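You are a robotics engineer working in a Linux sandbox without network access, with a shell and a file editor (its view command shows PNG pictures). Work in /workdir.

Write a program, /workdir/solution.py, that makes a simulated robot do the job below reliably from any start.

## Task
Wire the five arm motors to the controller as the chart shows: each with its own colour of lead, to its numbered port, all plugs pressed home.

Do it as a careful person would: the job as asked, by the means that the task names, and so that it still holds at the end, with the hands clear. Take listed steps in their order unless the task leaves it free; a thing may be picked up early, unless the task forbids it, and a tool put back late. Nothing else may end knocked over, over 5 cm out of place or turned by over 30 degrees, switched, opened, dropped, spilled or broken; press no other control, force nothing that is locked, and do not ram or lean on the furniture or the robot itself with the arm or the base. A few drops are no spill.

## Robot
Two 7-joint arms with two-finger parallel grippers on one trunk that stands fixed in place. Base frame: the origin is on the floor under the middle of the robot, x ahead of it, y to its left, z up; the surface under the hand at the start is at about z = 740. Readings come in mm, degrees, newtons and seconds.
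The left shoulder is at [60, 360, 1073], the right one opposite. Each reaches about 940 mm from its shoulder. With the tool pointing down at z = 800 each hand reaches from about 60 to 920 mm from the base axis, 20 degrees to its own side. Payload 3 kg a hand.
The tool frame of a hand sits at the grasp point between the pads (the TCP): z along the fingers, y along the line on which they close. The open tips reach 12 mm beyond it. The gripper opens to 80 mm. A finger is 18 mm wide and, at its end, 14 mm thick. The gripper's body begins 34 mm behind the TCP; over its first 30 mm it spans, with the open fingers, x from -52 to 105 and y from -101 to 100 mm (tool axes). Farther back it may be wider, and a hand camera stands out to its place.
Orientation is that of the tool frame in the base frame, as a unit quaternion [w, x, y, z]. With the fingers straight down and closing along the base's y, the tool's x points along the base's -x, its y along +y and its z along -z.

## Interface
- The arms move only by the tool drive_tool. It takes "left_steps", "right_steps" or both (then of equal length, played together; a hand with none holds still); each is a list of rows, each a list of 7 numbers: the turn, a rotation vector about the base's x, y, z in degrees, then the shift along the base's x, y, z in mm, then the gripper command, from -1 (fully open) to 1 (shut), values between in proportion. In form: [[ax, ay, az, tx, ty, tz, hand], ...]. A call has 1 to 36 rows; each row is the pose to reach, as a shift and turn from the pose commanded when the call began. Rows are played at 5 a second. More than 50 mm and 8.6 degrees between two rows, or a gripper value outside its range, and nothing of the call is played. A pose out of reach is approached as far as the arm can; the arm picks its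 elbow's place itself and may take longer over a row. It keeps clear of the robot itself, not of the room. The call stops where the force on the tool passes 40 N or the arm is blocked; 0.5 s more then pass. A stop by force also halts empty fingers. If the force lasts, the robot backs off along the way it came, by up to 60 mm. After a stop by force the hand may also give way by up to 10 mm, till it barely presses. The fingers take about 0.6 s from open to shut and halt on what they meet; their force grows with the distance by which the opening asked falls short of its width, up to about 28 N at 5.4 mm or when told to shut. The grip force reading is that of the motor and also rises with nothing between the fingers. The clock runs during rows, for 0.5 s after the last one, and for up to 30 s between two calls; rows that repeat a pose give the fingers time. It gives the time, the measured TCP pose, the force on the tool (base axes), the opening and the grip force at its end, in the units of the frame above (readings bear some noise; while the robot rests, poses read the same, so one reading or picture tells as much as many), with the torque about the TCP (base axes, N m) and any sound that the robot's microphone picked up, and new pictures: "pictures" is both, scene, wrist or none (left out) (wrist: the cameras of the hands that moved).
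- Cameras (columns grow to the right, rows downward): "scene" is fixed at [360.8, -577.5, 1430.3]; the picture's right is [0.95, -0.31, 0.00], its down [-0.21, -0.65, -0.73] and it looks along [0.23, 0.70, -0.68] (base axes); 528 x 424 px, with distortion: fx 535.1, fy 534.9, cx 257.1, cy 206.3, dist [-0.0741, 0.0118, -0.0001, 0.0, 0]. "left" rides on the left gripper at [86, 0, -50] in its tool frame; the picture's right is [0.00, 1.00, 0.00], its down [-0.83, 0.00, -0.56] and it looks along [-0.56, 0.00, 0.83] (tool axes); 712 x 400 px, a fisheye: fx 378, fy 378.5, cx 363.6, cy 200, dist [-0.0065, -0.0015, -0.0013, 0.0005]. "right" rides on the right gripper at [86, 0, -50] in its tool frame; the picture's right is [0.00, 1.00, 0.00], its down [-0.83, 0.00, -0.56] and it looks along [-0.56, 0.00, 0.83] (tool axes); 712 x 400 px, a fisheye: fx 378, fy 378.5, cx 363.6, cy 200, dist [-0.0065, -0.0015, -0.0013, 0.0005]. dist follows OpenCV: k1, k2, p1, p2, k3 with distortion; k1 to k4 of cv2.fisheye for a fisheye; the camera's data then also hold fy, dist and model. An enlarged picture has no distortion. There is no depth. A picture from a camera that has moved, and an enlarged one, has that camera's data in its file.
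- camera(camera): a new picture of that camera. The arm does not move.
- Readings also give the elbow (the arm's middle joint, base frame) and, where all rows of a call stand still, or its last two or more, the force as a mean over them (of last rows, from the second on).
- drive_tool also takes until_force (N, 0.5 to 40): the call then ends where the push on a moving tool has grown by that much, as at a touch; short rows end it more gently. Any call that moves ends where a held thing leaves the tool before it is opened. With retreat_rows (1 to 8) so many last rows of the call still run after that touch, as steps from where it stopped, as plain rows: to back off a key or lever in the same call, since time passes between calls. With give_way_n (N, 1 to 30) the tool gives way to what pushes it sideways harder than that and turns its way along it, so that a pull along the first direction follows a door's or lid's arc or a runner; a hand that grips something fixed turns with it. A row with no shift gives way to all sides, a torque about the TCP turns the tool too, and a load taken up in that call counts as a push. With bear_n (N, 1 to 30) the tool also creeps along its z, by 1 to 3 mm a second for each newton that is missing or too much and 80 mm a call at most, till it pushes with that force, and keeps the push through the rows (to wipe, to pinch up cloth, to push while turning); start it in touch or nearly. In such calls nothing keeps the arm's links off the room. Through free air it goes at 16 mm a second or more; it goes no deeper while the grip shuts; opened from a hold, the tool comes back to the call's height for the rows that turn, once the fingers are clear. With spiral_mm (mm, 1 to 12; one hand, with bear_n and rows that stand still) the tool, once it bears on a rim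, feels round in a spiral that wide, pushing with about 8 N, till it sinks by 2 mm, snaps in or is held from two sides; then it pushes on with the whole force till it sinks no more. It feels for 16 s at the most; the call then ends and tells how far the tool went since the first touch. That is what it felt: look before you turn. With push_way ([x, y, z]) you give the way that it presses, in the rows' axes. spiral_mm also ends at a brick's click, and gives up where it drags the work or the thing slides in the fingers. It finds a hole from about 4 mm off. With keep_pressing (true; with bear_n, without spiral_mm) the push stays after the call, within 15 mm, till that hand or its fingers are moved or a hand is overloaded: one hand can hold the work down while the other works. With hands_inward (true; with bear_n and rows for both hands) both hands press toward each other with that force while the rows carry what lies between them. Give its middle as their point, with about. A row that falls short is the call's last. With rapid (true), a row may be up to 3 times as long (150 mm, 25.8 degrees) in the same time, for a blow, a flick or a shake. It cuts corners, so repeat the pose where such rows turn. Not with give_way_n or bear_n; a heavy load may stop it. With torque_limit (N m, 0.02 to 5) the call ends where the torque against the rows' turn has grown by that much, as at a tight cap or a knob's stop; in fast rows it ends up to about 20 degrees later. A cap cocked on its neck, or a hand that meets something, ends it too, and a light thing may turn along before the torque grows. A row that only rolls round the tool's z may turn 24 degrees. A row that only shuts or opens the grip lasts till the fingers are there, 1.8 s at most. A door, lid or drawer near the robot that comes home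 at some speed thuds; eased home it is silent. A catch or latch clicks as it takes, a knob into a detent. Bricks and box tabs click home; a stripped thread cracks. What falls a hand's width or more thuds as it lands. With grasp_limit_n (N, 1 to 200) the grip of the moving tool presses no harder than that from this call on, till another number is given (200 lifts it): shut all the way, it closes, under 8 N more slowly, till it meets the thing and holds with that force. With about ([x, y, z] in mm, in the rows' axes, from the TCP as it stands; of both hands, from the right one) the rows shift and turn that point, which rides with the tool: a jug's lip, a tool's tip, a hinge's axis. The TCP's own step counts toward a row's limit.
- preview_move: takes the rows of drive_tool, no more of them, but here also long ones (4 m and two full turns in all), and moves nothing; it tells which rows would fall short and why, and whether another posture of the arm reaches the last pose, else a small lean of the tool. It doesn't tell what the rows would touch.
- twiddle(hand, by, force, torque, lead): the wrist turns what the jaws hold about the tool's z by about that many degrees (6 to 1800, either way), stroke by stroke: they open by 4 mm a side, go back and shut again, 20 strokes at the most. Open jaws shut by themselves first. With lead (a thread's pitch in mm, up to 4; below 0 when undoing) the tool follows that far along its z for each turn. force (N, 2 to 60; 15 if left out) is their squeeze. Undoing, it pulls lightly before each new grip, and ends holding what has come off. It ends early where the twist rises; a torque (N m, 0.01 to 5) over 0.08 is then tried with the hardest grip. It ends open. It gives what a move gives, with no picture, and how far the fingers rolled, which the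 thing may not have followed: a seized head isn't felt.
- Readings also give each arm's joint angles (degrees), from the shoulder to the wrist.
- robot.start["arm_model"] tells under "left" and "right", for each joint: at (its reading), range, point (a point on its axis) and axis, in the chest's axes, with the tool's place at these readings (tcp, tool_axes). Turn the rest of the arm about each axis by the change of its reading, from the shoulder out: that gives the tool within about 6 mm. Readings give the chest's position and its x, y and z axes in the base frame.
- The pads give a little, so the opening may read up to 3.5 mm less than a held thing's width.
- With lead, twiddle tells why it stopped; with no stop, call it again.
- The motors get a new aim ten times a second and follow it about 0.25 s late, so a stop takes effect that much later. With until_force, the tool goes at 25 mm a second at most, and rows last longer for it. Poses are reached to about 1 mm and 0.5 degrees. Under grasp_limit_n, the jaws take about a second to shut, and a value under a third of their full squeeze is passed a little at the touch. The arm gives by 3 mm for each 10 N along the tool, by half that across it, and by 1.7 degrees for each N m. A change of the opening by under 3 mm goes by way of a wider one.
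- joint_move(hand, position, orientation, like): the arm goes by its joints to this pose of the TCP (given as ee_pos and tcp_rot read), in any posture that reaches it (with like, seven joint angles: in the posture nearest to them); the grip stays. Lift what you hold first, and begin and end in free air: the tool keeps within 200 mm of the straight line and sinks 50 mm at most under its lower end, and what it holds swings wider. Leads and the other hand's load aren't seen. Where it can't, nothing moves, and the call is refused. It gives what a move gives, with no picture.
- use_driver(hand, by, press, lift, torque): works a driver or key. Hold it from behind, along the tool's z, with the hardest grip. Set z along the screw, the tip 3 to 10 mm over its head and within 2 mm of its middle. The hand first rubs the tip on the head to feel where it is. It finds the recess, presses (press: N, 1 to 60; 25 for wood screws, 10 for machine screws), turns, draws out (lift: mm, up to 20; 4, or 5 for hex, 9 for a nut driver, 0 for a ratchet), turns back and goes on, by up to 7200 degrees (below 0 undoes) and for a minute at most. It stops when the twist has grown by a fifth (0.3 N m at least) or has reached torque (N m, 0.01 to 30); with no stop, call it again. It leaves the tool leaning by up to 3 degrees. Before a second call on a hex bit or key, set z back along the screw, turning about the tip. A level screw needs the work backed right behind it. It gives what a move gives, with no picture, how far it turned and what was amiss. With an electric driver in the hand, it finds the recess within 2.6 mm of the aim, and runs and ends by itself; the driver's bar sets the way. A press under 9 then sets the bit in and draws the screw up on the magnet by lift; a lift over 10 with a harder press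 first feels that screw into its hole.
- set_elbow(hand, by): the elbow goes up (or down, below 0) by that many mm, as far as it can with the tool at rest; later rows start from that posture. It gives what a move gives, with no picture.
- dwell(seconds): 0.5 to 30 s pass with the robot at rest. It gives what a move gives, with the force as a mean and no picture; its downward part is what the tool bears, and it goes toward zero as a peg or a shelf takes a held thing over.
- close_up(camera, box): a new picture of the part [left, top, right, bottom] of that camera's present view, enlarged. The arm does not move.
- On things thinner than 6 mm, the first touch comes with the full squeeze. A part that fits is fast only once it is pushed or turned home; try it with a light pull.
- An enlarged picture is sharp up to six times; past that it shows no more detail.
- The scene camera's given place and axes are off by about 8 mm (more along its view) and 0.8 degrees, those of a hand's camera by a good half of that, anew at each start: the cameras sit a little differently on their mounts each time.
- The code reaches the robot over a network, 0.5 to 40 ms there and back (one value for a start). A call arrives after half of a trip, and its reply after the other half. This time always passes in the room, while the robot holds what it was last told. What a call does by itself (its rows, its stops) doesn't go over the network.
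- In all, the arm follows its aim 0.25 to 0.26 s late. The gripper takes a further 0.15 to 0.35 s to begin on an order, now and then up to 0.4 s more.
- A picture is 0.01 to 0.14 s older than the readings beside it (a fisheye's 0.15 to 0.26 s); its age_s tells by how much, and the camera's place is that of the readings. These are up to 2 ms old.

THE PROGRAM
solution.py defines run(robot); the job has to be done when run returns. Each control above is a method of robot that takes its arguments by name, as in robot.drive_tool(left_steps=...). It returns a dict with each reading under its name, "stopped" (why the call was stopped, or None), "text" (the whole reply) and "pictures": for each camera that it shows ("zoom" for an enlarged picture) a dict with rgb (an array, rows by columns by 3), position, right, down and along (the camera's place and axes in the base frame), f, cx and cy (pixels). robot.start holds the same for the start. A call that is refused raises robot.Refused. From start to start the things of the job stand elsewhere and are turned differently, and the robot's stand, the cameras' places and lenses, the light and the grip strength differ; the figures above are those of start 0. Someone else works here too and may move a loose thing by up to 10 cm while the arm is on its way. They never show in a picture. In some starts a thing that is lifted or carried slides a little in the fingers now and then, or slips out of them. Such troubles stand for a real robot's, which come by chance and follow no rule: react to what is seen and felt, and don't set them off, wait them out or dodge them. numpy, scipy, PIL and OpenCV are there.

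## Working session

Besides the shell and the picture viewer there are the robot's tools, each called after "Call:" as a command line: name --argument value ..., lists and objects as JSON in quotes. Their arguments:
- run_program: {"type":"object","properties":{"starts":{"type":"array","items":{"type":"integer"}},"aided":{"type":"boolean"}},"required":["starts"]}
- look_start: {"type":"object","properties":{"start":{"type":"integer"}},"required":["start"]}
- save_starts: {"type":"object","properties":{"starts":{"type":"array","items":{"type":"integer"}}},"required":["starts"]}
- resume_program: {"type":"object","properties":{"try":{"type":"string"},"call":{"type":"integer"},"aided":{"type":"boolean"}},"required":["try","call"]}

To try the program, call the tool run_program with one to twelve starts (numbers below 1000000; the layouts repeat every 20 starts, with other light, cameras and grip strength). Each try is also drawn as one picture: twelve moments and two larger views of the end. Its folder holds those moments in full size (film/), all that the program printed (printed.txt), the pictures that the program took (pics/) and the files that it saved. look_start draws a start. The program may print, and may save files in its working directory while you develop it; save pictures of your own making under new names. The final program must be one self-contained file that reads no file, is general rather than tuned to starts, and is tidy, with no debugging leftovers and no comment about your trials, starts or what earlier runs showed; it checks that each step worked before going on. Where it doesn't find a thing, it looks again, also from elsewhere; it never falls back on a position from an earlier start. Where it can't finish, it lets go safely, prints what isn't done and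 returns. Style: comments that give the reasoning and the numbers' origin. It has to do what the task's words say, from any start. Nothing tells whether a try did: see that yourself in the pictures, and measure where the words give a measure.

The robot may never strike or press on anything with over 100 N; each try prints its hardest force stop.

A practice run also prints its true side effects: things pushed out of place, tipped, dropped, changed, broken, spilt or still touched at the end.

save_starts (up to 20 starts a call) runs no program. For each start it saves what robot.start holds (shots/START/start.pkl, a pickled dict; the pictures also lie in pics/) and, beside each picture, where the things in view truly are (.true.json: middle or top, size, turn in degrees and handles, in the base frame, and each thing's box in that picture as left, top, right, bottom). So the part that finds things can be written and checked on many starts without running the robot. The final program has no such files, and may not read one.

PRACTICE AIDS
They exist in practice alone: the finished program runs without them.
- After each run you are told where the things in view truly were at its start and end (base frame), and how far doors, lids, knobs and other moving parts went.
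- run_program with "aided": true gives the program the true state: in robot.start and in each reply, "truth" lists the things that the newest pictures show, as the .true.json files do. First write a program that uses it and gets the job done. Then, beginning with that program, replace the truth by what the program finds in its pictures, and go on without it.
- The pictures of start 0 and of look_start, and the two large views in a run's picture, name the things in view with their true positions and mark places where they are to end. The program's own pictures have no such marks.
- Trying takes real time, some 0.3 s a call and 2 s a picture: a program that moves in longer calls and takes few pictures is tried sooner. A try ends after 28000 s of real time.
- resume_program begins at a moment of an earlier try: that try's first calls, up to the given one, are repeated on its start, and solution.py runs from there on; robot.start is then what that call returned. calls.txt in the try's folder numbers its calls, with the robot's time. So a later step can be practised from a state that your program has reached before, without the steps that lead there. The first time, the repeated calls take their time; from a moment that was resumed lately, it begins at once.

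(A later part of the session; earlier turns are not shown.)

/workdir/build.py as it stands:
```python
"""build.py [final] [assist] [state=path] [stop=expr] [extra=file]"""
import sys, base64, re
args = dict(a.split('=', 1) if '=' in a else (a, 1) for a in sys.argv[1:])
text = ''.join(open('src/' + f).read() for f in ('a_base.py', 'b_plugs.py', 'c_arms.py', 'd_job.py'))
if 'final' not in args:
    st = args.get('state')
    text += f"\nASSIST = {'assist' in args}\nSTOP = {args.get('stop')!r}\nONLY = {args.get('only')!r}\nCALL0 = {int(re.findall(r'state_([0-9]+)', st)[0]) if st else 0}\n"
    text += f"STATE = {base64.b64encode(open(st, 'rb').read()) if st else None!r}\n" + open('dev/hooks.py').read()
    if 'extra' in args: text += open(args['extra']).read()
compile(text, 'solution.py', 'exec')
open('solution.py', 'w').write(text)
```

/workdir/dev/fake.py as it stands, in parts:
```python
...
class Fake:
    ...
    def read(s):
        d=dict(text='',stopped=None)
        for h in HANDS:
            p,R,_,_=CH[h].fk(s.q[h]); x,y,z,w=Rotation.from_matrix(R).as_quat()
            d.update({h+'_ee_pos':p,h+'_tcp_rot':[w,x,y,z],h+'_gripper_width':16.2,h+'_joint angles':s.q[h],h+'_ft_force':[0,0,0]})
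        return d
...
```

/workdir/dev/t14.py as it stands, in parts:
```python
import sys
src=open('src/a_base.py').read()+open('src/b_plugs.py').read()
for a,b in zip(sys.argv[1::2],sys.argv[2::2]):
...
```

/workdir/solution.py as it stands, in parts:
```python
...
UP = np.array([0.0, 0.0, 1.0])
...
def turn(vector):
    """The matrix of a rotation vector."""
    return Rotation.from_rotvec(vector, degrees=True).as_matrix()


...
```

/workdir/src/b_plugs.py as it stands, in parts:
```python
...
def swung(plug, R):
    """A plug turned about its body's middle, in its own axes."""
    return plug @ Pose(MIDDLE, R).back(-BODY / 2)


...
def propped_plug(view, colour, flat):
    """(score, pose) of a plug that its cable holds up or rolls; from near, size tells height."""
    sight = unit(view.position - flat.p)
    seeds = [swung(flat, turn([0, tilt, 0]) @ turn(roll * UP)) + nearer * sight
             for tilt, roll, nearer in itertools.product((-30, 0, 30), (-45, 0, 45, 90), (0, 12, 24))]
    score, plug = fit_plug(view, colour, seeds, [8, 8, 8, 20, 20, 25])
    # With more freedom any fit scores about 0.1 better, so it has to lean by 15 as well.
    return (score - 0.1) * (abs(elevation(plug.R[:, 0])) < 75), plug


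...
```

```bash
cd /workdir && cat dev/lg.sh; W=230 bash dev/lg.sh 030_start67 24 44; echo; W=230 bash dev/lg.sh 035_start101 50 72; cat dev/hooks.py
```

```text
#!/bin/bash
# lg.sh run from to
awk -v a=$2 -v b=$3 '{ if (match($0,/#[0-9]+/)) n=substr($0,RSTART+1,RLENGTH-1)+0; if (n>=a && n<=b) print }' runs/$1/log.txt | sed -E "${F:-s/ F\[[^]]*\]//g}; s/ +/ /g; s/\[ /[/g; s/'//g; s/, /,/g; s/\[(SHOULDER|ELBOW|WRIST|GRIPPER|WAIST|[1-5])(,[A-Z1-5]+)*\]//" | cut -c1-${W:-200}
 #24 t45.5 n0 joint_move l [451.4,131.9,1048.4] w53.9 q[-3 -13 12 150 84 72 -134] e342
 hang #25 0.83 guess [451.1 0. 998. ] c [468.1 -2.3 993.8] yaw 20 tilt 8 | true [467.0,-1.0,994.0] yaw 24 tilt 8
 hang #26 0.82 guess [451.1 0. 998. ] c [466.5 -0.9 994. ] yaw 20 tilt 8 | true [466.0,0.0,994.0] yaw 24 tilt 8
 #27 t59.0 n16 l [451.4,70.5,985.4] w53.9 q[0 10 13 146 102 86 -164] e344 r [455.6,65.2,1247.8] w16.3 q[7 -9 35 106 16 64 -34] e-312
 hang #28 0.74 guess [450.1 0.4 997.9] c [453. 0.9 1001.5] yaw 6 tilt 9 | true [452.0,4.0,998.0] yaw 6 tilt 9
 #29 t63.3 n2 l [448.7,55.7,991.8] w53.9 q[2 5 15 150 111 81 -166] e333
 hang #30 0.62 guess [453. 0.9 1001.5] c [451. 2.5 1002.4] yaw 5 tilt 14 | true [451.0,5.0,998.0] yaw 5 tilt 8
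 #31 t68.7 n8 l [451.6,10.5,994.9] w53.9 q[7 1 20 146 114 62 -158] e319
 #32 t70.0 n1 l [451.7,10.6,994.9] w16.5 q[7 1 20 146 114 62 -158] e319
STEP #32 t70.0 yellow {left: side,right: any} [] 02:49:15
 #33 t72.8 n11 l [450.7,-0.6,1039.9] w16.5 q[10 -7 24 140 84 46 -119] e321 r [451.4,-110.8,1180.3] w16.3 q[6 -24 17 129 28 69 -77] e-340
 #34 t73.9 n1 r [451.4,-110.8,1180.3] w40.3 q[6 -24 17 129 28 68 -77] e-342
 held #35 0.70 moved [3.9 0.3 1.5] [-0.1 -0.2 -0.2] c [451. -9.8 1039.7] yaw -0 tilt 34 | true [451.0,-7.0,1041.0] yaw -1 tilt 24
 #36 t76.9 n9 r [450.4,-26.6,1064.3] w40.3 q[14 -13 20 139 50 44 -90] e-332
 #37 t78.6 n6 {until_force: 7} r [451.2,-18.9,1053.1] w40.3 q[15 -11 20 139 51 42 -90] e-329
 #38 t79.8 n1 r [450.9,-18.9,1053.3] w16.5 q[15 -11 20 139 51 42 -90] e-329
 #39 t80.9 n1 l [450.9,-0.5,1039.7] w44.8 q[10 -7 24 140 83 46 -119] e321
 #40 t82.6 n6 l [450.6,48.9,1074.2] w44.8 q[7 -16 19 143 78 54 -115] e334 r [450.7,-64.2,1119.1] w16.4 q[10 -20 18 138 47 54 -88] e-342
STEP #40 t82.6 yellow {left: None,right: rear} [] 02:49:44
 #41 t86.8 n18 l [408.8,37.9,1248.3] w54.5 q[10 -39 18 145 90 52 -97] e359 r [440.6,-54.6,1397.5] w16.4 q[8 -14 19 88 23 95 -60] e-331
 hang #42 0.81 guess [440. -90. 1198.] c [461.5 -85.7 1197.5] yaw 68 tilt 20 | true [460.0,-84.0,1197.0] yaw 64 tilt 22
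 hang #43 0.80 guess [440. -90. 1198.] c [461.1 -84.5 1197.4] yaw 69 tilt 20 | true [460.0,-84.0,1197.0] yaw 64 tilt 22
 #44 t102.2 n20 l [422.2,-26.5,1235.7] w54.5 q[10 -30 27 138 90 43 -103] e340 r [452.4,-54.3,1397.7] w16.5 q[-3 -21 31 94 12 84 -4] e-314

 hang #50 0.69 guess [451.2 -0.1 998. ] c [446.9 -1.4 1001.7] yaw -2 tilt 10 | true [447.0,3.0,998.0] yaw -2 tilt 8
 #51 t103.6 n6 l [446.3,52.5,986.4] w54.1 q[7 12 7 146 105 90 -151] e331
 hang #52 0.64 guess [446.9 -1.4 1001.7] c [447.8 2.5 999.6] yaw -4 tilt 7 | true [448.0,3.0,998.0] yaw -3 tilt 8
 #53 t114.5 n2 l [450.7,57.5,988.4] w54.1 q[7 10 7 144 100 86 -147] e334
 hang #54 0.70 guess [447.8 2.5 999.6] c [448. -0.6 1001.8] yaw -4 tilt 9 | true [448.0,3.0,998.0] yaw -3 tilt 8
 #55 t117.5 n2 l [448.8,54.1,987.8] w54.1 q[7 12 7 144 102 89 -150] e331
 hang #56 0.69 guess [448. -0.6 1001.8] c [447.7 2.9 999.1] yaw -3 tilt 7 | true [449.0,3.0,998.0] yaw -3 tilt 7
 #57 t120.9 n2 l [449.1,58.5,989.4] w54.1 q[7 9 7 145 100 86 -148] e334
 hang #58 0.68 guess [447.7 2.9 999.1] c [448.1 2. 1002.6] yaw -2 tilt 12 | true [449.0,3.0,998.0] yaw -3 tilt 7
 #59 t125.4 n8 l [446.4,8.8,994.7] w54.1 q[13 5 11 143 102 70 -140] e319
 #60 t127.0 n1 l [446.5,9.0,994.8] w16.2 q[13 5 11 143 102 70 -140] e319
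STEP #60 t127.0 yellow {left: side,right: any} [] 05:08:05
 #61 t129.7 n11 l [451.6,0.0,1040.3] w16.2 q[17 -7 17 140 83 45 -119] e325 r [450.3,-109.2,1181.2] w16.1 q[30 -23 -3 130 18 65 -69] e-387
 #62 t130.8 n1 r [450.4,-109.2,1180.7] w40.0 q[30 -23 -3 130 18 65 -69] e-387
 held #63 0.50 moved [3.3 -0.6 2.6] [0. -0.1 -0.3] c [451. -9.9 1040.3] yaw 0 tilt 35 | true [452.0,-7.0,1041.0] yaw 0 tilt 24
 #64 t133.4 n9 r [452.0,-28.1,1066.5] w40.0 q[40 -12 -5 139 44 41 -87] e-355
 #65 t135.3 n7 {until_force: 7} r [450.7,-17.7,1052.7] w40.3 q[40 -10 -4 139 46 39 -88] e-350
 #66 t136.4 n1 r [451.2,-18.3,1052.5] w16.4 q[40 -10 -4 139 46 39 -88] e-350
 #67 t137.5 n1 l [450.6,-0.0,1040.1] w43.9 q[17 -7 17 140 83 45 -119] e325
 #68 t138.6 n6 l [450.9,11.7,1047.4] w44.2 q[16 -9 16 141 82 47 -118] e332 r [449.9,-17.6,1053.3] w16.4 q[40 -10 -4 139 46 39 -88] e-350
 NOTE #68 [stopped in row 3 (left hand): the force on the tool passed its limit at 40 N (the readings are from after the stop); the commanded pose is now the measured one]
 #69 t139.5 n2 l [449.9,-0.4,1039.6] w44.2 q[17 -7 17 140 83 45 -119] e326 r [451.0,-17.5,1053.2] w16.4 q[40 -10 -4 139 47 38 -88] e-349
REGROUP #69 t139.5 yellow setbacks 2 afresh False {left: None,right: rear} []
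 #70 t140.7 n1 l [449.9,-0.5,1039.4] w34.2 q[17 -7 17 140 83 45 -119] e326
 #71 t144.4 n16 l [630.6,291.7,1080.2] w34.1 q[0 4 7 112 -1 64 -83] e348
STEP #71 t144.4 yellow {left: None,right: rear} [] 05:08:39
 #72 t149.3 n22 l [408.3,37.4,1248.5] w54.2 q[19 -38 12 146 87 46 -97] e386 r [454.8,-57.3,1398.3] w16.4 q[28 -15 4 92 12 86 -32] e-357


# =================================================================== DEV HOOKS (not in the final file)
import pickle as _pk, base64 as _b64, time as _time, traceback as _tb
np.set_printoptions(precision=1, suppress=True, linewidth=200)
class _D: n = CALL0; truth = []; job = None; k = 0; t = 0; log = open('log.txt', 'w')
def _log(*a, show=False):
    print(*a, file=_D.log, flush=True)
    if show: print(*a)
def _descr(q): return 'None' if q is None else f"c {q([0,0,-8])} yaw {wrap(azimuth(q.R[:,1]),180):.0f} tilt {np.degrees(np.arccos(np.clip(-q.R[2, 2],-1,1))):.0f}"
class _Robot:
    def __init__(s, r): s.r = r; s.start = r.start; s.Refused = r.Refused
    def __getattr__(s, name):
        def call(**kw):
            _D.n += 1
            rep = getattr(s.r, name)(**kw)
            if rep.get('pictures') and 'truth' in rep: _D.truth = rep['truth']
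            if 'time_s' in rep:
                _D.t = rep['time_s']
                hs = [h for h in HANDS if h + '_steps' in kw or kw.get('hand') == h]
                _log(f" #{_D.n} t{_D.t} n{len(kw.get(hs[0] + '_steps', '')) if hs else 0}", name if name != 'drive_tool' else {k: v for k, v in kw.items() if 'steps' not in k} or '', *[f"{h[0]} {rep[h + '_ee_pos']} F{rep[h + '_ft_force']} w{rep[h + '_gripper_width']} q{np.round(rep[h + '_joint angles']).astype(int)} e{rep[h + '_elbow'][1]:.0f}" for h in hs])
                extra = [l for l in rep['text'].split('\n') if not l.startswith(('time_s', 'left', 'right', 'chest', 'truth', 'stops so far'))]
                if extra: _log(f'   NOTE #{_D.n}', extra, show=any(w not in ('heard: snap',) and 'as much as was asked' not in w and not w.startswith(('stops so far', 'hardest press')) for w in extra))
            return rep
        return call
def _keep(name, **kw):
    _D.k += 1; j = _D.job
    _pk.dump(dict(kw, truth=_D.truth, colour=j.colour, seats=j.arms.seats, board=j.board and (j.board.p, j.board.R), chart=j.chart and (j.chart.p, j.chart.R), seated=set(j.seated),
                  tools={h: (j.arms.pose(h).p, j.arms.pose(h).R) for h in HANDS}, kind=dict(j.kind)), open(f'{_D.n:03d}_{name}_{j.colour}.pkl', 'wb'))
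def _hand(view): return min(HANDS, key=lambda h: np.linalg.norm(_D.job.arms.pose(h)([86, 0, -50]) - view.position))
def _true(colour, near):
    T = [t for t in _D.truth if t['name'] == colour + ' plug']
    return min(T, key=lambda t: np.linalg.norm(near - t['centre'])) if T else None
def _tt(t): return '' if t is None else f"| true {t['centre']} yaw {wrap(t['yaw'],180):.0f} tilt {t.get('tilt')}"
_hanging, _held, _lying, _calibrate, _find_socket = hanging_plug, held_plug, lying_plugs, calibrate, find_socket
def hanging_plug(view, colour, guess):
    sc, q = _hanging(view, colour, guess); t = _true(colour, guess.p)
    _keep('hang', picture=view.picture, hand=_hand(view), guess=(guess.p, guess.R), fit=q and (q.p, q.R), score=sc)
    _log(f'  hang #{_D.n} {sc:.2f} guess {guess([0,0,-8])}', _descr(q), _tt(t))
    if ASSIST and t and (sc < .45 or np.linalg.norm(q([0, 0, -8]) - t['centre']) > 8 or abs(wrap(azimuth(q.R[:, 1]) - t['yaw'], 180)) > 15):
        seeds = [Pose(t['centre'], turn(heading(a) * t.get('tilt', 0)) @ aim(t['yaw'] - 90, 90)).back(-8) for a in range(0, 360, 30)]
        sc, q = fit_plug(view, colour, seeds, [1, 1, 1, 5, 5, 3]); _log(f'  ASSISTED hang #{_D.n} {sc:.2f}', _descr(q), show=True); sc = 1
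    return sc, q
def held_plug(view, colour, tool, last, *search):
    sc, q = _held(view, colour, tool, last, *search); t = _true(colour, tool.p); rel = tool.inverse() @ q
    eye = _hand(view); own = np.linalg.norm(_D.job.arms.pose(eye).p - tool.p) < 1
    _keep('held' if own else 'aside', picture=view.picture, hand=eye, last=(last.p, last.R), fit=(q.p, q.R), score=sc, search=search)
    _log(f'  {"held" if own else "aside"} #{_D.n} {sc:.2f} moved {rel.p - last.p} {rotvec(rel.R @ last.R.T)}', _descr(q), _tt(t))
    return sc, q
def lying_plugs(view, colour, surface, dropped):
    t0 = _time.process_time(); F = _lying(view, colour, surface, dropped)
    _keep('lying', picture=view.picture, hand=_hand(view), surface=surface.astype(np.float32)[::10, ::10])
    _log(f'  lying #{_D.n} {_time.process_time() - t0:.1f}s', [(round(float(s), 2), *q([0, 0, -8])[:2].round().astype(int).tolist(), int(azimuth(q.R[:, 2]))) for s, q in F], '| true', [(*t['centre'], t['yaw']) for t in _D.truth if t['name'] == colour + ' plug'])
    return F
_is_home = is_home
def is_home(view, colour, home):
    out = _is_home(view, colour, home); old = _D.job.colour; _D.job.colour = colour
    _keep('home', picture=view.picture, hand=_hand(view), home=(home.p, home.R)); _D.job.colour = old
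    _log(f'  home #{_D.n} {colour} {home.p} {out}', show=not out); return out
def calibrate(board, pictures):
    _keep('calib', pictures=pictures); t0 = _time.process_time(); out = _calibrate(board, pictures)
    _log('  calibrated', out and (out[0].p, round(azimuth(out[0].R[:, 0]), 2), out[1]), f'from {board.p} in {_time.process_time() - t0:.1f}s', show=True); return out
_read_chart = read_chart
def read_chart(views, chart):
    _keep('chart', pictures=[(_hand(v), v.picture) for v in views]); out = _read_chart(views, chart)
    _log('  chart', chart.p, out and ' '.join(m[:2] + c[0] + p for m, c, p in out), show=True); return out
def _plain(x):
    if isinstance(x, Pose): return ('POSE', x.p, x.R)
    if isinstance(x, dict): return {k: (np.zeros((400, 712, 0)) if k == 'rgb' else _plain(v)) for k, v in x.items()}
    if isinstance(x, (list, tuple)): return type(x)(_plain(v) for v in x)
    return x
def _rich(x):
    if isinstance(x, tuple) and len(x) == 3 and isinstance(x[0], str) and x[0] == 'POSE': return Pose(x[1], x[2])
    if isinstance(x, dict): return {k: _rich(v) for k, v in x.items()}
    if isinstance(x, (list, tuple)): return type(x)(_rich(v) for v in x)
    return x
_step, _init, _survey, _wire, _regroup = Job.step, Job.__init__, Job.survey, Job.wire, Job.regroup
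def _state(self):
    _pk.dump(_plain(dict(job={k: v for k, v in vars(self).items() if k not in ('arms', 'troubles')}, arms={k: v for k, v in vars(self.arms).items() if k != 'robot'}, rows=_D.rows)), open(f'state_{_D.n}.pkl', 'wb'))
def step(self):
    if _D.resumed and _D.resumed[0] == self.colour: self.setbacks, self.tried = _D.resumed[1:]
    _D.resumed = None
    _state(self)
    _log(f'STEP #{_D.n} t{_D.t} {self.colour}', self.kind, list(self.seated), _time.strftime('%T'))
    if STOP and eval(STOP, dict(job=self, n=_D.n, t=_D.t)): raise KeyboardInterrupt
    return _step(self)
def regroup(self, afresh):
    _log(f'REGROUP #{_D.n} t{_D.t} {self.colour} setbacks {self.setbacks} afresh {afresh}', self.kind, list(self.seated), show=True)
    return _regroup(self, afresh)
def init(self, robot):
    _D.job = self; _D.resumed = None
    if STATE:
        S = _rich(_pk.loads(_b64.b64decode(STATE))); robot.start = dict(S['arms']['reading'], pictures={h: S['arms']['first'][h][1] for h in HANDS}); _init(self, robot)
        vars(self).update(S['job']); vars(self.arms).update(S['arms']); _D.rows = S['rows']; _D.resumed = (self.colour, 0, self.tried)
    else: _init(self, robot)
def survey(self, attempt):
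    if not STATE: _D.rows = _survey(self, attempt)
    return [r for r in _D.rows if not ONLY or r[1] in ONLY]
Job.step, Job.__init__, Job.survey, Job.regroup = step, init, survey, regroup
_inspect = Job.inspect
def inspect(self, rows):
    _inspect(self, rows)
    if ONLY: raise KeyboardInterrupt
Job.inspect = inspect
_run = run
def run(robot):
    t0 = _time.time()
    try: _run(_Robot(robot))
    except KeyboardInterrupt: _log('stopped by hook', show=True)
    except Exception: _log(_tb.format_exc()[-900:], show=True)
    _log(f'END #{_D.n} t{_D.t} real {_time.time() - t0:.0f}s cpu {_time.process_time():.0f}s', sorted(_D.job.seated), show=True)
```

```bash
cd /workdir && python3 - <<'EOF'
p='src/b_plugs.py'
s=open(p).read()
old='''    seeds = [swung(flat, turn([0, tilt, 0]) @ turn(roll * UP)) + nearer * sight
             for tilt, roll, nearer in itertools.product((-30, 0, 30), (-45, 0, 45, 90), (0, 12, 24))]
'''
new='''    seeds = [swung(flat, turn([0, tilt, 0]) @ turn(roll * UP)) + nearer * sight
             for tilt in (-30, 0, 30) for roll in (-45, 0, 45, 90) for nearer in (0, 12, 24)]
'''
assert old in s
open(p,'w').write(s.replace(old,new))
EOF
python3 build.py final && awk 'length>100' solution.py | wc -l && wc -l solution.py && python3 -m pyflakes solution.py 2>&1 | head; grep -n -i -E "start |trial|debug|earlier|pickle|open\(" solution.py; cp solution.py /workdir/final_v1.py
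```

```text
0
1430 solution.py
python3.13: No module named pyflakes
754:        The joints stick within a millimetre or two of their aim, at random, so the start is
791:        """The last stretch of a way. A touch just short of the goal will do, an earlier one not."""
```

Call:
run_program --starts '[201,202,210,212,214,215]'

```text
start 201: the program ran to its end; ended at 769 s after 365 calls; force stops 0; side effects: none; picture: runs/036_start201/film.png
truly, at the start (base frame, mm): red motor lead middle [627.0, 295.0, 743.0]; red plug middle [640.0, 212.0, 746.0], turned 24.0 degrees; red plug middle [680.0, 229.0, 746.0], turned 24.0 degrees; yellow motor lead middle [640.0, -285.0, 743.0]; yellow plug middle [658.0, -202.0, 746.0], turned -28.0 degrees; yellow plug middle [697.0, -222.0, 746.0], turned -28.0 degrees; green motor lead middle [545.0, 248.0, 743.0]; green plug middle [483.0, 190.0, 746.0], turned -31.0 degrees; green plug middle [521.0, 167.0, 746.0], turned -31.0 degrees; blue motor lead middle [525.0, -267.0, 743.0]; blue plug middle [478.0, -196.0, 746.0], turned 19.0 degrees; blue plug middle [519.0, -182.0, 746.0], turned 19.0 degrees; white motor lead middle [763.0, 297.0, 743.0]; white plug middle [729.0, 219.0, 746.0], turned -9.0 degrees; white plug middle [772.0, 213.0, 746.0], turned -9.0 degrees; wiring chart middle [860.0, -144.0, 873.0], turned -96.0 degrees
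truly, at the end (base frame, mm): red motor lead middle [627.0, 69.0, 869.0]; red plug middle [581.0, 114.0, 802.0], turned -89.0 degrees; red plug middle [690.0, 52.0, 798.0], turned -90.0 degrees; yellow motor lead middle [644.0, -1.0, 857.0]; yellow plug middle [581.0, 52.0, 798.0], turned 89.0 degrees; yellow plug middle [690.0, -72.0, 798.0], turned 90.0 degrees; green motor lead middle [637.0, 51.0, 860.0]; green plug middle [581.0, -10.0, 798.0], turned -90.0 degrees; green plug middle [690.0, 114.0, 798.0], turned -90.0 degrees; blue motor lead middle [644.0, -83.0, 862.0]; blue plug middle [581.0, -72.0, 798.0], turned 90.0 degrees; blue plug middle [690.0, -134.0, 798.0], turned 90.0 degrees; white motor lead middle [649.0, -82.0, 833.0]; white plug middle [690.0, -10.0, 798.0], turned -90.0 degrees; white plug middle [581.0, -134.0, 798.0], turned 90.0 degrees; wiring chart middle [860.0, -144.0, 873.0], turned -96.0 degrees
Done: SHOULDER by the yellow lead to port 4
Done: ELBOW by the green lead to port 1
Done: GRIPPER by the white lead to port 3
Done: WAIST by the red lead to port 2
Done: WRIST by the blue lead to port 5

start 202: the program ran to its end; ended at 737 s after 358 calls; force stops 0; side effects: none; picture: runs/036_start202/film.png
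truly, at the start (base frame, mm): red motor lead middle [682.0, 319.0, 743.0]; red plug middle [632.0, 251.0, 746.0], turned -21.0 degrees; red plug middle [673.0, 235.0, 746.0], turned -21.0 degrees; yellow motor lead middle [659.0, -290.0, 743.0]; yellow plug middle [651.0, -205.0, 746.0], turned -10.0 degrees; yellow plug middle [695.0, -213.0, 746.0], turned -10.0 degrees; green motor lead middle [504.0, 325.0, 743.0]; green plug middle [488.0, 242.0, 746.0], turned 5.0 degrees; green plug middle [532.0, 245.0, 746.0], turned 5.0 degrees; blue motor lead middle [497.0, -192.0, 743.0]; blue plug middle [433.0, -136.0, 746.0], turned 34.0 degrees; blue plug middle [470.0, -112.0, 746.0], turned 34.0 degrees; white motor lead middle [807.0, 272.0, 743.0]; white plug middle [819.0, 188.0, 746.0], turned 24.0 degrees; white plug middle [860.0, 206.0, 746.0], turned 24.0 degrees; wiring chart middle [888.0, -86.0, 873.0], turned -78.0 degrees
truly, at the end (base frame, mm): red motor lead middle [629.0, 123.0, 868.0]; red plug middle [581.0, 164.0, 798.0], turned -90.0 degrees; red plug middle [690.0, 102.0, 798.0], turned -90.0 degrees; yellow motor lead middle [646.0, 50.0, 825.0]; yellow plug middle [690.0, -22.0, 798.0], turned 90.0 degrees; yellow plug middle [581.0, 102.0, 798.0], turned -89.0 degrees; green motor lead middle [647.0, 88.0, 849.0]; green plug middle [581.0, 40.0, 798.0], turned -91.0 degrees; green plug middle [690.0, 164.0, 798.0], turned -90.0 degrees; blue motor lead middle [644.0, -34.0, 863.0]; blue plug middle [581.0, -22.0, 798.0], turned 90.0 degrees; blue plug middle [690.0, -84.0, 798.0], turned 90.0 degrees; white motor lead middle [632.0, -23.0, 820.0]; white plug middle [690.0, 40.0, 798.0], turned -90.0 degrees; white plug middle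 [581.0, -84.0, 798.0], turned -90.0 degrees; rumpled club t-shirt middle [610.0, -471.0, 777.0]
green lead: a plug slipped from the fingers
Done: SHOULDER by the yellow lead to port 4
Done: ELBOW by the green lead to port 1
Done: GRIPPER by the white lead to port 3
Done: WAIST by the red lead to port 2
Done: WRIST by the blue lead to port 5

start 210: the program ran to its end; ended at 863 s after 444 calls; force stops 0; side effects: none; picture: runs/036_start210/film.png
truly, at the start (base frame, mm): red motor lead middle [653.0, 205.0, 743.0]; red plug middle [622.0, 126.0, 746.0], turned -6.0 degrees; red plug middle [666.0, 122.0, 746.0], turned -6.0 degrees; yellow motor lead middle [688.0, -367.0, 743.0]; yellow plug middle [689.0, -282.0, 746.0], turned -16.0 degrees; yellow plug middle [731.0, -294.0, 746.0], turned -16.0 degrees; green motor lead middle [403.0, 87.0, 743.0]; green plug middle [434.0, 8.0, 746.0], turned 37.0 degrees; green plug middle [469.0, 34.0, 746.0], turned 37.0 degrees; blue motor lead middle [563.0, -328.0, 743.0]; blue plug middle [521.0, -254.0, 746.0], turned 14.0 degrees; blue plug middle [564.0, -243.0, 746.0], turned 14.0 degrees; white motor lead middle [756.0, 228.0, 743.0]; white plug middle [761.0, 143.0, 746.0], turned 19.0 degrees; white plug middle [803.0, 157.0, 746.0], turned 18.0 degrees; wiring chart middle [871.0, -111.0, 873.0], turned -89.0 degrees
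truly, at the end (base frame, mm): red motor lead middle [618.0, 3.0, 832.0]; red plug middle [581.0, 64.0, 798.0], turned -90.0 degrees; red plug middle [690.0, 2.0, 798.0], turned -90.0 degrees; yellow motor lead middle [649.0, -43.0, 850.0]; yellow plug middle [581.0, 2.0, 798.0], turned 89.0 degrees; yellow plug middle [690.0, -122.0, 798.0], turned 90.0 degrees; green motor lead middle [653.0, -16.0, 839.0]; green plug middle [582.0, -59.0, 799.0], turned -90.0 degrees; green plug middle [689.0, 64.0, 799.0], turned -89.0 degrees; blue motor lead middle [643.0, -137.0, 865.0]; blue plug middle [581.0, -122.0, 798.0], turned 89.0 degrees; blue plug middle [690.0, -184.0, 798.0], turned 90.0 degrees; white motor lead middle [645.0, -129.0, 857.0]; white plug middle [581.0, -184.0, 798.0], turned 90.0 degrees; white plug middle [690.0, -60.0, 798.0], turned -90.0 degrees; wiring chart middle [871.0, -111.0, 873.0], turned -89.0 degrees
red lead: a plug slipped from the fingers
red lead: a plug slipped from the fingers
yellow lead: stopped in row 19 (left hand): the arm was blocked (forearm on something outside); the commanded pose is now the measured one
Done: SHOULDER by the yellow lead to port 4
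Done: ELBOW by the green lead to port 1
Done: GRIPPER by the white lead to port 3
Done: WAIST by the red lead to port 2
Done: WRIST by the blue lead to port 5

start 212: the program ran to its end; ended at 673 s after 339 calls; force stops 0; side effects: none; picture: runs/036_start212/film.png
truly, at the start (base frame, mm): red motor lead middle [711.0, 260.0, 743.0]; red plug middle [684.0, 180.0, 746.0], turned -3.0 degrees; red plug middle [728.0, 177.0, 746.0], turned -3.0 degrees; yellow motor lead middle [713.0, -335.0, 743.0]; yellow plug middle [727.0, -251.0, 746.0], turned -25.0 degrees; yellow plug middle [767.0, -269.0, 746.0], turned -25.0 degrees; green motor lead middle [544.0, 248.0, 743.0]; green plug middle [553.0, 164.0, 746.0], turned 22.0 degrees; green plug middle [594.0, 180.0, 746.0], turned 21.0 degrees; blue motor lead middle [548.0, -236.0, 743.0]; blue plug middle [518.0, -157.0, 746.0], turned 6.0 degrees; blue plug middle [562.0, -152.0, 746.0], turned 6.0 degrees; white motor lead middle [832.0, 247.0, 743.0]; white plug middle [787.0, 175.0, 746.0], turned -17.0 degrees; white plug middle [829.0, 162.0, 746.0], turned -17.0 degrees; wiring chart middle [964.0, 52.0, 873.0], turned -89.0 degrees
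truly, at the end (base frame, mm): red motor lead middle [677.0, 71.0, 868.0]; red plug middle [630.0, 114.0, 798.0], turned -91.0 degrees; red plug middle [740.0, 52.0, 798.0], turned -90.0 degrees; yellow motor lead middle [697.0, 2.0, 853.0]; yellow plug middle [631.0, 52.0, 798.0], turned 89.0 degrees; yellow plug middle [740.0, -71.0, 798.0], turned 90.0 degrees; green motor lead middle [672.0, 57.0, 843.0]; green plug middle [740.0, 114.0, 798.0], turned -90.0 degrees; green plug middle [631.0, -10.0, 798.0], turned -90.0 degrees; blue motor lead middle [691.0, -94.0, 869.0]; blue plug middle [631.0, -72.0, 798.0], turned 89.0 degrees; blue plug middle [740.0, -134.0, 798.0], turned 90.0 degrees; white motor lead middle [698.0, -82.0, 833.0]; white plug middle [740.0, -9.0, 798.0], turned -89.0 degrees; white plug middle [631.0, -134.0, 798.0], turned 90.0 degrees; wiring chart middle [964.0, 52.0, 873.0], turned -89.0 degrees
Done: SHOULDER by the yellow lead to port 4
Done: ELBOW by the green lead to port 1
Done: GRIPPER by the white lead to port 3
Done: WAIST by the red lead to port 2
Done: WRIST by the blue lead to port 5

start 214: the program ran to its end; ended at 680 s after 322 calls; force stops 0; side effects: none; picture: runs/036_start214/film.png
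truly, at the start (base frame, mm): red motor lead middle [627.0, 222.0, 743.0]; red plug middle [630.0, 137.0, 746.0], turned 17.0 degrees; red plug middle [672.0, 150.0, 746.0], turned 17.0 degrees; yellow motor lead middle [629.0, -376.0, 743.0]; yellow plug middle [663.0, -298.0, 746.0], turned -39.0 degrees; yellow plug middle [698.0, -326.0, 746.0], turned -39.0 degrees; green motor lead middle [490.0, 134.0, 743.0]; green plug middle [429.0, 75.0, 746.0], turned -30.0 degrees; green plug middle [467.0, 52.0, 746.0], turned -31.0 degrees; blue motor lead middle [483.0, -304.0, 743.0]; blue plug middle [516.0, -226.0, 746.0], turned -38.0 degrees; blue plug middle [551.0, -253.0, 746.0], turned -38.0 degrees; white motor lead middle [770.0, 273.0, 743.0]; white plug middle [709.0, 214.0, 746.0], turned -30.0 degrees; white plug middle [747.0, 192.0, 746.0], turned -30.0 degrees; wiring chart middle [880.0, -143.0, 873.0], turned -81.0 degrees
truly, at the end (base frame, mm): red motor lead middle [636.0, 34.0, 821.0]; red plug middle [690.0, 2.0, 798.0], turned -90.0 degrees; red plug middle [581.0, 64.0, 798.0], turned -90.0 degrees; yellow motor lead middle [648.0, -46.0, 848.0]; yellow plug middle [581.0, 2.0, 798.0], turned 90.0 degrees; yellow plug middle [690.0, -122.0, 798.0], turned 90.0 degrees; green motor lead middle [646.0, -8.0, 849.0]; green plug middle [581.0, -60.0, 798.0], turned -90.0 degrees; green plug middle [690.0, 64.0, 798.0], turned -90.0 degrees; blue motor lead middle [624.0, -150.0, 831.0]; blue plug middle [690.0, -184.0, 798.0], turned 91.0 degrees; blue plug middle [581.0, -122.0, 798.0], turned 90.0 degrees; white motor lead middle [649.0, -134.0, 831.0]; white plug middle [690.0, -60.0, 798.0], turned -90.0 degrees; white plug middle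 [581.0, -184.0, 798.0], turned 89.0 degrees; rumpled club t-shirt middle [610.0, -571.0, 777.0]
white lead: no plug is seen hanging
Done: SHOULDER by the yellow lead to port 4
Done: ELBOW by the green lead to port 1
Done: GRIPPER by the white lead to port 3
Done: WAIST by the red lead to port 2
Done: WRIST by the blue lead to port 5

start 215: the program ran to its end; ended at 700 s after 343 calls; force stops 0; side effects: none; picture: runs/036_start215/film.png
truly, at the start (base frame, mm): red motor lead middle [652.0, 370.0, 743.0]; red plug middle [623.0, 290.0, 746.0], turned -5.0 degrees; red plug middle [666.0, 286.0, 746.0], turned -5.0 degrees; yellow motor lead middle [761.0, -245.0, 743.0]; yellow plug middle [699.0, -186.0, 746.0], turned 31.0 degrees; yellow plug middle [737.0, -163.0, 746.0], turned 31.0 degrees; green motor lead middle [568.0, 337.0, 743.0]; green plug middle [515.0, 271.0, 746.0], turned -23.0 degrees; green plug middle [556.0, 253.0, 746.0], turned -23.0 degrees; blue motor lead middle [558.0, -270.0, 743.0]; blue plug middle [528.0, -190.0, 746.0], turned 6.0 degrees; blue plug middle [572.0, -186.0, 746.0], turned 6.0 degrees; white motor lead middle [754.0, 324.0, 743.0]; white plug middle [752.0, 239.0, 746.0], turned 14.0 degrees; white plug middle [794.0, 250.0, 746.0], turned 14.0 degrees; rumpled club t-shirt middle [610.0, -471.0, 777.0]
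truly, at the end (base frame, mm): red motor lead middle [624.0, 115.0, 864.0]; red plug middle [581.0, 164.0, 798.0], turned -89.0 degrees; red plug middle [690.0, 102.0, 798.0], turned -90.0 degrees; yellow motor lead middle [644.0, 48.0, 819.0]; yellow plug middle [690.0, -22.0, 798.0], turned 90.0 degrees; yellow plug middle [581.0, 102.0, 798.0], turned -90.0 degrees; green motor lead middle [631.0, 101.0, 820.0]; green plug middle [690.0, 164.0, 798.0], turned -90.0 degrees; green plug middle [581.0, 40.0, 798.0], turned -89.0 degrees; blue motor lead middle [620.0, -62.0, 840.0]; blue plug middle [690.0, -84.0, 798.0], turned 91.0 degrees; blue plug middle [581.0, -22.0, 798.0], turned 90.0 degrees; white motor lead middle [642.0, -28.0, 860.0]; white plug middle [581.0, -84.0, 798.0], turned -89.0 degrees; white plug middle [690.0, 40.0, 798.0], turned -90.0 degrees; wiring chart middle [899.0, -39.0, 873.0], turned -83.0 degrees
green lead: a plug slipped from the fingers
Done: SHOULDER by the yellow lead to port 4
Done: ELBOW by the green lead to port 1
Done: GRIPPER by the white lead to port 3
Done: WAIST by the red lead to port 2
Done: WRIST by the blue lead to port 5
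```

View /workdir/runs/036_start201/film.png

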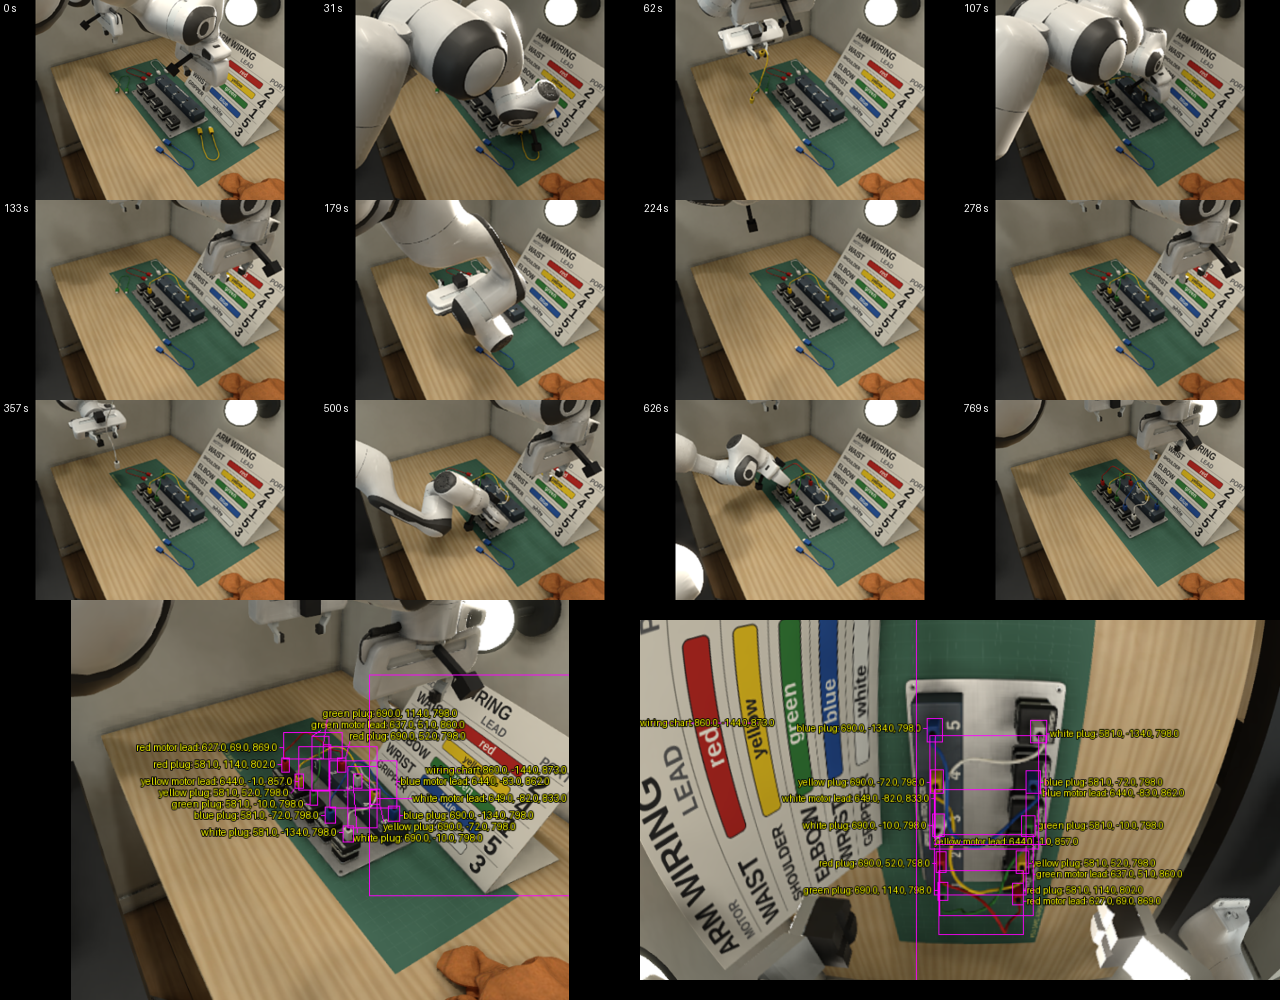

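```bash
cd /workdir; ls runs/036_start201 | head; ls runs/036_start201/pics | wc -l; ls runs/036_start201/pics | tail -40 | grep png; head -c 1500 runs/036_start201/calls.txt; echo; tail -n 130 runs/036_start201/calls.txt | cut -c1-220
```

```text
calls.txt
film
film.png
pics
printed.txt
solution.py
270
372_zoom.png
373_zoom.png
375_zoom.png
377_zoom.png
380_zoom.png
382_zoom.png
383_zoom.png
392_zoom.png
393_zoom.png
401_zoom.png
402_zoom.png
403_zoom.png
404_zoom.png
405_zoom.png
406_zoom.png
407_zoom.png
408_zoom.png
409_zoom.png
410_zoom.png
412_zoom.png
1 0.0 s camera
2 0.1 s camera
3 3.0 s drive_tool
4 3.0 s close_up
5 3.0 s close_up
6 5.5 s drive_tool
7 5.6 s close_up
8 5.6 s camera
9 5.6 s close_up
10 5.6 s camera
11 9.7 s drive_tool
12 9.7 s close_up
13 9.8 s close_up
14 16.8 s drive_tool
15 18.4 s joint_move
16 20.0 s joint_move
17 20.0 s camera
18 20.7 s camera
19 24.9 s drive_tool
20 24.9 s camera
21 28.4 s drive_tool
22 29.1 s drive_tool
23 31.3 s drive_tool
24 32.0 s drive_tool
25 33.1 s drive_tool
26 40.2 s drive_tool
27 40.2 s close_up
28 44.0 s close_up
29 50.1 s drive_tool
30 50.1 s close_up
31 52.8 s drive_tool
32 52.9 s close_up
33 56.8 s drive_tool
34 58.3 s drive_tool
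35 61.3 s drive_tool
36 62.4 s drive_tool
37 62.4 s close_up
38 64.9 s drive_tool
39 66.6 s drive_tool
40 67.7 s drive_tool
41 68.8 s drive_tool
42 70.6 s drive_tool
43 74.7 s drive_tool
44 74.7 s close_up
45 77.6 s close_up
46 85.5 s drive_tool
47 85.5 s close_up
48 89.0 s drive_tool
49 89.0 s close_up
50 92.7 s drive_tool
51 93.4 s drive_tool
52 94.7 s drive_tool
53 94.7 s close_up
54 99.2 s drive_tool
55 99.2 s close_up
56 99.5 s close_up
57 101.8 s drive_tool
58 103.3 s drive_tool
59 106.6 s drive_tool
60 107.3 s drive_tool
61 108.5 s drive_tool
62 112.8 s drive_tool
63 112.8 s close_up
64 113.1 s close_up
65 119.0 s drive_tool
66 120.5 s drive_tool
67 121.3 s drive_tool
68 124.6 s drive_tool
69 125.3 s drive_tool
70 126.4 s drive_tool
71 128.9 s drive_tool
72 133.1 s drive_tool
73 136.0 s joint_move
74 136.0 s camera
75 138.3 s camera
76 1
236 516.8 s camera
237 519.5 s camera
238 523.5 s drive_tool
239 523.5 s camera
240 528.0 s drive_tool
241 530.2 s drive_tool
242 530.9 s drive_tool
243 531.8 s drive_tool
244 538.9 s drive_tool
245 538.9 s close_up
246 542.2 s close_up
247 544.5 s close_up
248 551.5 s drive_tool
249 551.5 s close_up
250 557.2 s drive_tool
251 557.3 s close_up
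252 561.0 s drive_tool
253 561.0 s close_up
254 564.9 s drive_tool
255 566.2 s drive_tool
256 569.0 s drive_tool
257 570.1 s drive_tool
258 570.1 s close_up
259 572.6 s drive_tool
260 574.3 s drive_tool
261 575.4 s drive_tool
262 576.5 s drive_tool
263 578.3 s drive_tool
264 582.4 s drive_tool
265 582.4 s close_up
266 585.0 s close_up
267 592.8 s drive_tool
268 592.8 s close_up
269 595.5 s drive_tool
270 595.5 s close_up
271 599.3 s drive_tool
272 600.8 s drive_tool
273 600.8 s close_up
274 605.3 s drive_tool
275 605.3 s close_up
276 605.6 s close_up
277 607.8 s drive_tool
278 609.3 s drive_tool
279 610.1 s drive_tool
280 613.4 s drive_tool
281 614.1 s drive_tool
282 615.2 s drive_tool
283 619.5 s drive_tool
284 619.5 s close_up
285 619.8 s close_up
286 625.9 s drive_tool
287 627.4 s drive_tool
288 630.1 s drive_tool
289 630.8 s drive_tool
290 632.0 s drive_tool
291 634.5 s drive_tool
292 638.4 s drive_tool
293 641.4 s joint_move
294 641.4 s camera
295 642.5 s camera
296 648.3 s drive_tool
297 648.3 s camera
298 651.8 s drive_tool
299 652.5 s drive_tool
300 654.6 s drive_tool
301 655.4 s drive_tool
302 656.1 s drive_tool
303 657.2 s drive_tool
304 663.7 s drive_tool
305 663.7 s close_up
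306 666.8 s close_up
307 669.8 s close_up
308 673.1 s close_up
309 676.1 s close_up
310 679.2 s close_up
311 685.8 s drive_tool
312 685.8 s close_up
313 688.3 s drive_tool
314 688.3 s close_up
315 692.1 s drive_tool
316 693.4 s drive_tool
317 696.1 s drive_tool
318 697.3 s drive_tool
319 697.3 s close_up
320 699.9 s drive_tool
321 701.8 s drive_tool
322 703.1 s drive_tool
323 704.2 s drive_tool
324 706.0 s drive_tool
325 710.1 s drive_tool
326 710.1 s close_up
327 713.1 s close_up
328 720.5 s drive_tool
329 720.5 s close_up
330 723.1 s drive_tool
331 723.1 s close_up
332 726.9 s drive_tool
333 728.0 s drive_tool
334 728.0 s close_up
335 732.5 s drive_tool
336 732.5 s close_up
337 732.8 s close_up
338 735.0 s drive_tool
339 736.5 s drive_tool
340 737.2 s drive_tool
341 740.5 s drive_tool
342 741.2 s drive_tool
343 742.4 s drive_tool
344 746.7 s drive_tool
345 746.7 s close_up
346 746.9 s close_up
347 753.3 s drive_tool
348 754.8 s drive_tool
349 758.1 s drive_tool
350 758.8 s drive_tool
351 760.0 s drive_tool
352 762.3 s drive_tool
353 766.4 s drive_tool
354 766.4 s close_up
355 766.5 s close_up
356 766.6 s close_up
357 766.7 s close_up
358 766.8 s close_up
359 766.9 s close_up
360 767.0 s close_up
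361 767.1 s close_up
362 767.2 s close_up
363 767.4 s close_up
364 769.4 s drive_tool
365 769.4 s close_up
```

```bash
cd /workdir && ls runs/036_start201/pics | grep png | tail -62 | tr '\n' ' '; cat runs/036_start201/pics/401_zoom.json; ls runs/036_start201/film; cat dev/show.py
```

```text
230_zoom.png 233_zoom.png 235_zoom.png 237_zoom.png 239_zoom.png 241_zoom.png 244_zoom.png 247_zoom.png 248_zoom.png 260_zoom.png 261_zoom.png 276_left.png 277_right.png 279_left.png 286_zoom.png 287_zoom.png 288_zoom.png 290_zoom.png 293_zoom.png 295_zoom.png 300_zoom.png 307_zoom.png 308_zoom.png 311_zoom.png 313_zoom.png 316_zoom.png 318_zoom.png 319_zoom.png 327_zoom.png 328_zoom.png 338_left.png 339_right.png 341_right.png 350_zoom.png 351_zoom.png 352_zoom.png 353_zoom.png 354_zoom.png 355_zoom.png 357_zoom.png 359_zoom.png 364_zoom.png 372_zoom.png 373_zoom.png 375_zoom.png 377_zoom.png 380_zoom.png 382_zoom.png 383_zoom.png 392_zoom.png 393_zoom.png 401_zoom.png 402_zoom.png 403_zoom.png 404_zoom.png 405_zoom.png 406_zoom.png 407_zoom.png 408_zoom.png 409_zoom.png 410_zoom.png 412_zoom.png {"position": [629.6, 379.1, 1130.2], "right": [1.0, 0.0068, -0.0031], "down": [0.0073, -0.8298, 0.558], "along": [0.0012, -0.558, -0.8299], "f": 2656.1, "cx": -1.3, "cy": 138.1, "age_s": 0.181}00_0s.png
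01_31s.png
02_62s.png
03_107s.png
04_133s.png
05_179s.png
06_224s.png
07_278s.png
08_357s.png
09_500s.png
10_626s.png
11_769s.png
for f in ('src/a_base.py','src/b_plugs.py','dev/draw.py'): exec(open(f).read())
import sys
def load(f):
    d=pickle.load(open(f,'rb')); d['view']=View(d['picture'],d['seats'][d['hand']]); d['tool']=Pose(*d['tools'][d['hand']]); return d
if __name__=='__main__':
    ims=[]
    for f in sys.argv[3:]:
        d=load(f); v=d['view']; S=int(sys.argv[2]); im=cv2.resize(v.rgb,(S,S*v.rgb.shape[0]//v.rgb.shape[1]),interpolation=cv2.INTER_AREA).copy(); k=S/v.rgb.shape[1]
        if d.get('fit'):
            p,R=d['fit']; pts,_,w=plug_outline((R.T@(v.position-p))[None])
            for (x,y),ww in zip((v.project(p+pts[0]@R.T)+.5)*k-.5,w[0]):
                if ww>0: cv2.circle(im,(int(x*8),int(y*8)),6,(0,255,255) if ww>.4 else (255,0,255),-1,cv2.LINE_AA,3)
        cv2.putText(im,f[5:8]+' '+f.split('/')[-1][:-4]+f" {d.get('score',0):.2f}",(3,14),0,.45,(255,255,0)); ims.append(im)
    H=max(i.shape[0] for i in ims); sheet([np.pad(i,((0,H-i.shape[0]),(0,0),(0,0))) for i in ims],int(sys.argv[1]))
```

```bash
cd /workdir && cat > /tmp/mont.py <<'EOF'
import sys, cv2, numpy as np
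# mont.py ncol size files...
n,S=int(sys.argv[1]),int(sys.argv[2]); ims=[]
for f in sys.argv[3:]:
    im=cv2.imread(f); im=cv2.resize(im,(S,S*im.shape[0]//im.shape[1]),interpolation=cv2.INTER_AREA if im.shape[1]>S else cv2.INTER_CUBIC)
    cv2.putText(im,f.split('/')[-1][:-4],(3,14),0,.5,(0,255,255)); ims.append(im)
H=max(i.shape[0] for i in ims); ims=[np.pad(i,((0,H-i.shape[0]),(0,0),(0,0))) for i in ims]
while len(ims)%n: ims.append(np.zeros_like(ims[0]))
cv2.imwrite('m.png',np.vstack([np.hstack(ims[k:k+n]) for k in range(0,len(ims),n)]))
EOF
P=runs/036_start201/pics; python3 /tmp/mont.py 4 330 $P/{401,402,403,404,405,406,407,408,409,410,412}_zoom.png $P/327_zoom.png
```

```text
(no output)
```

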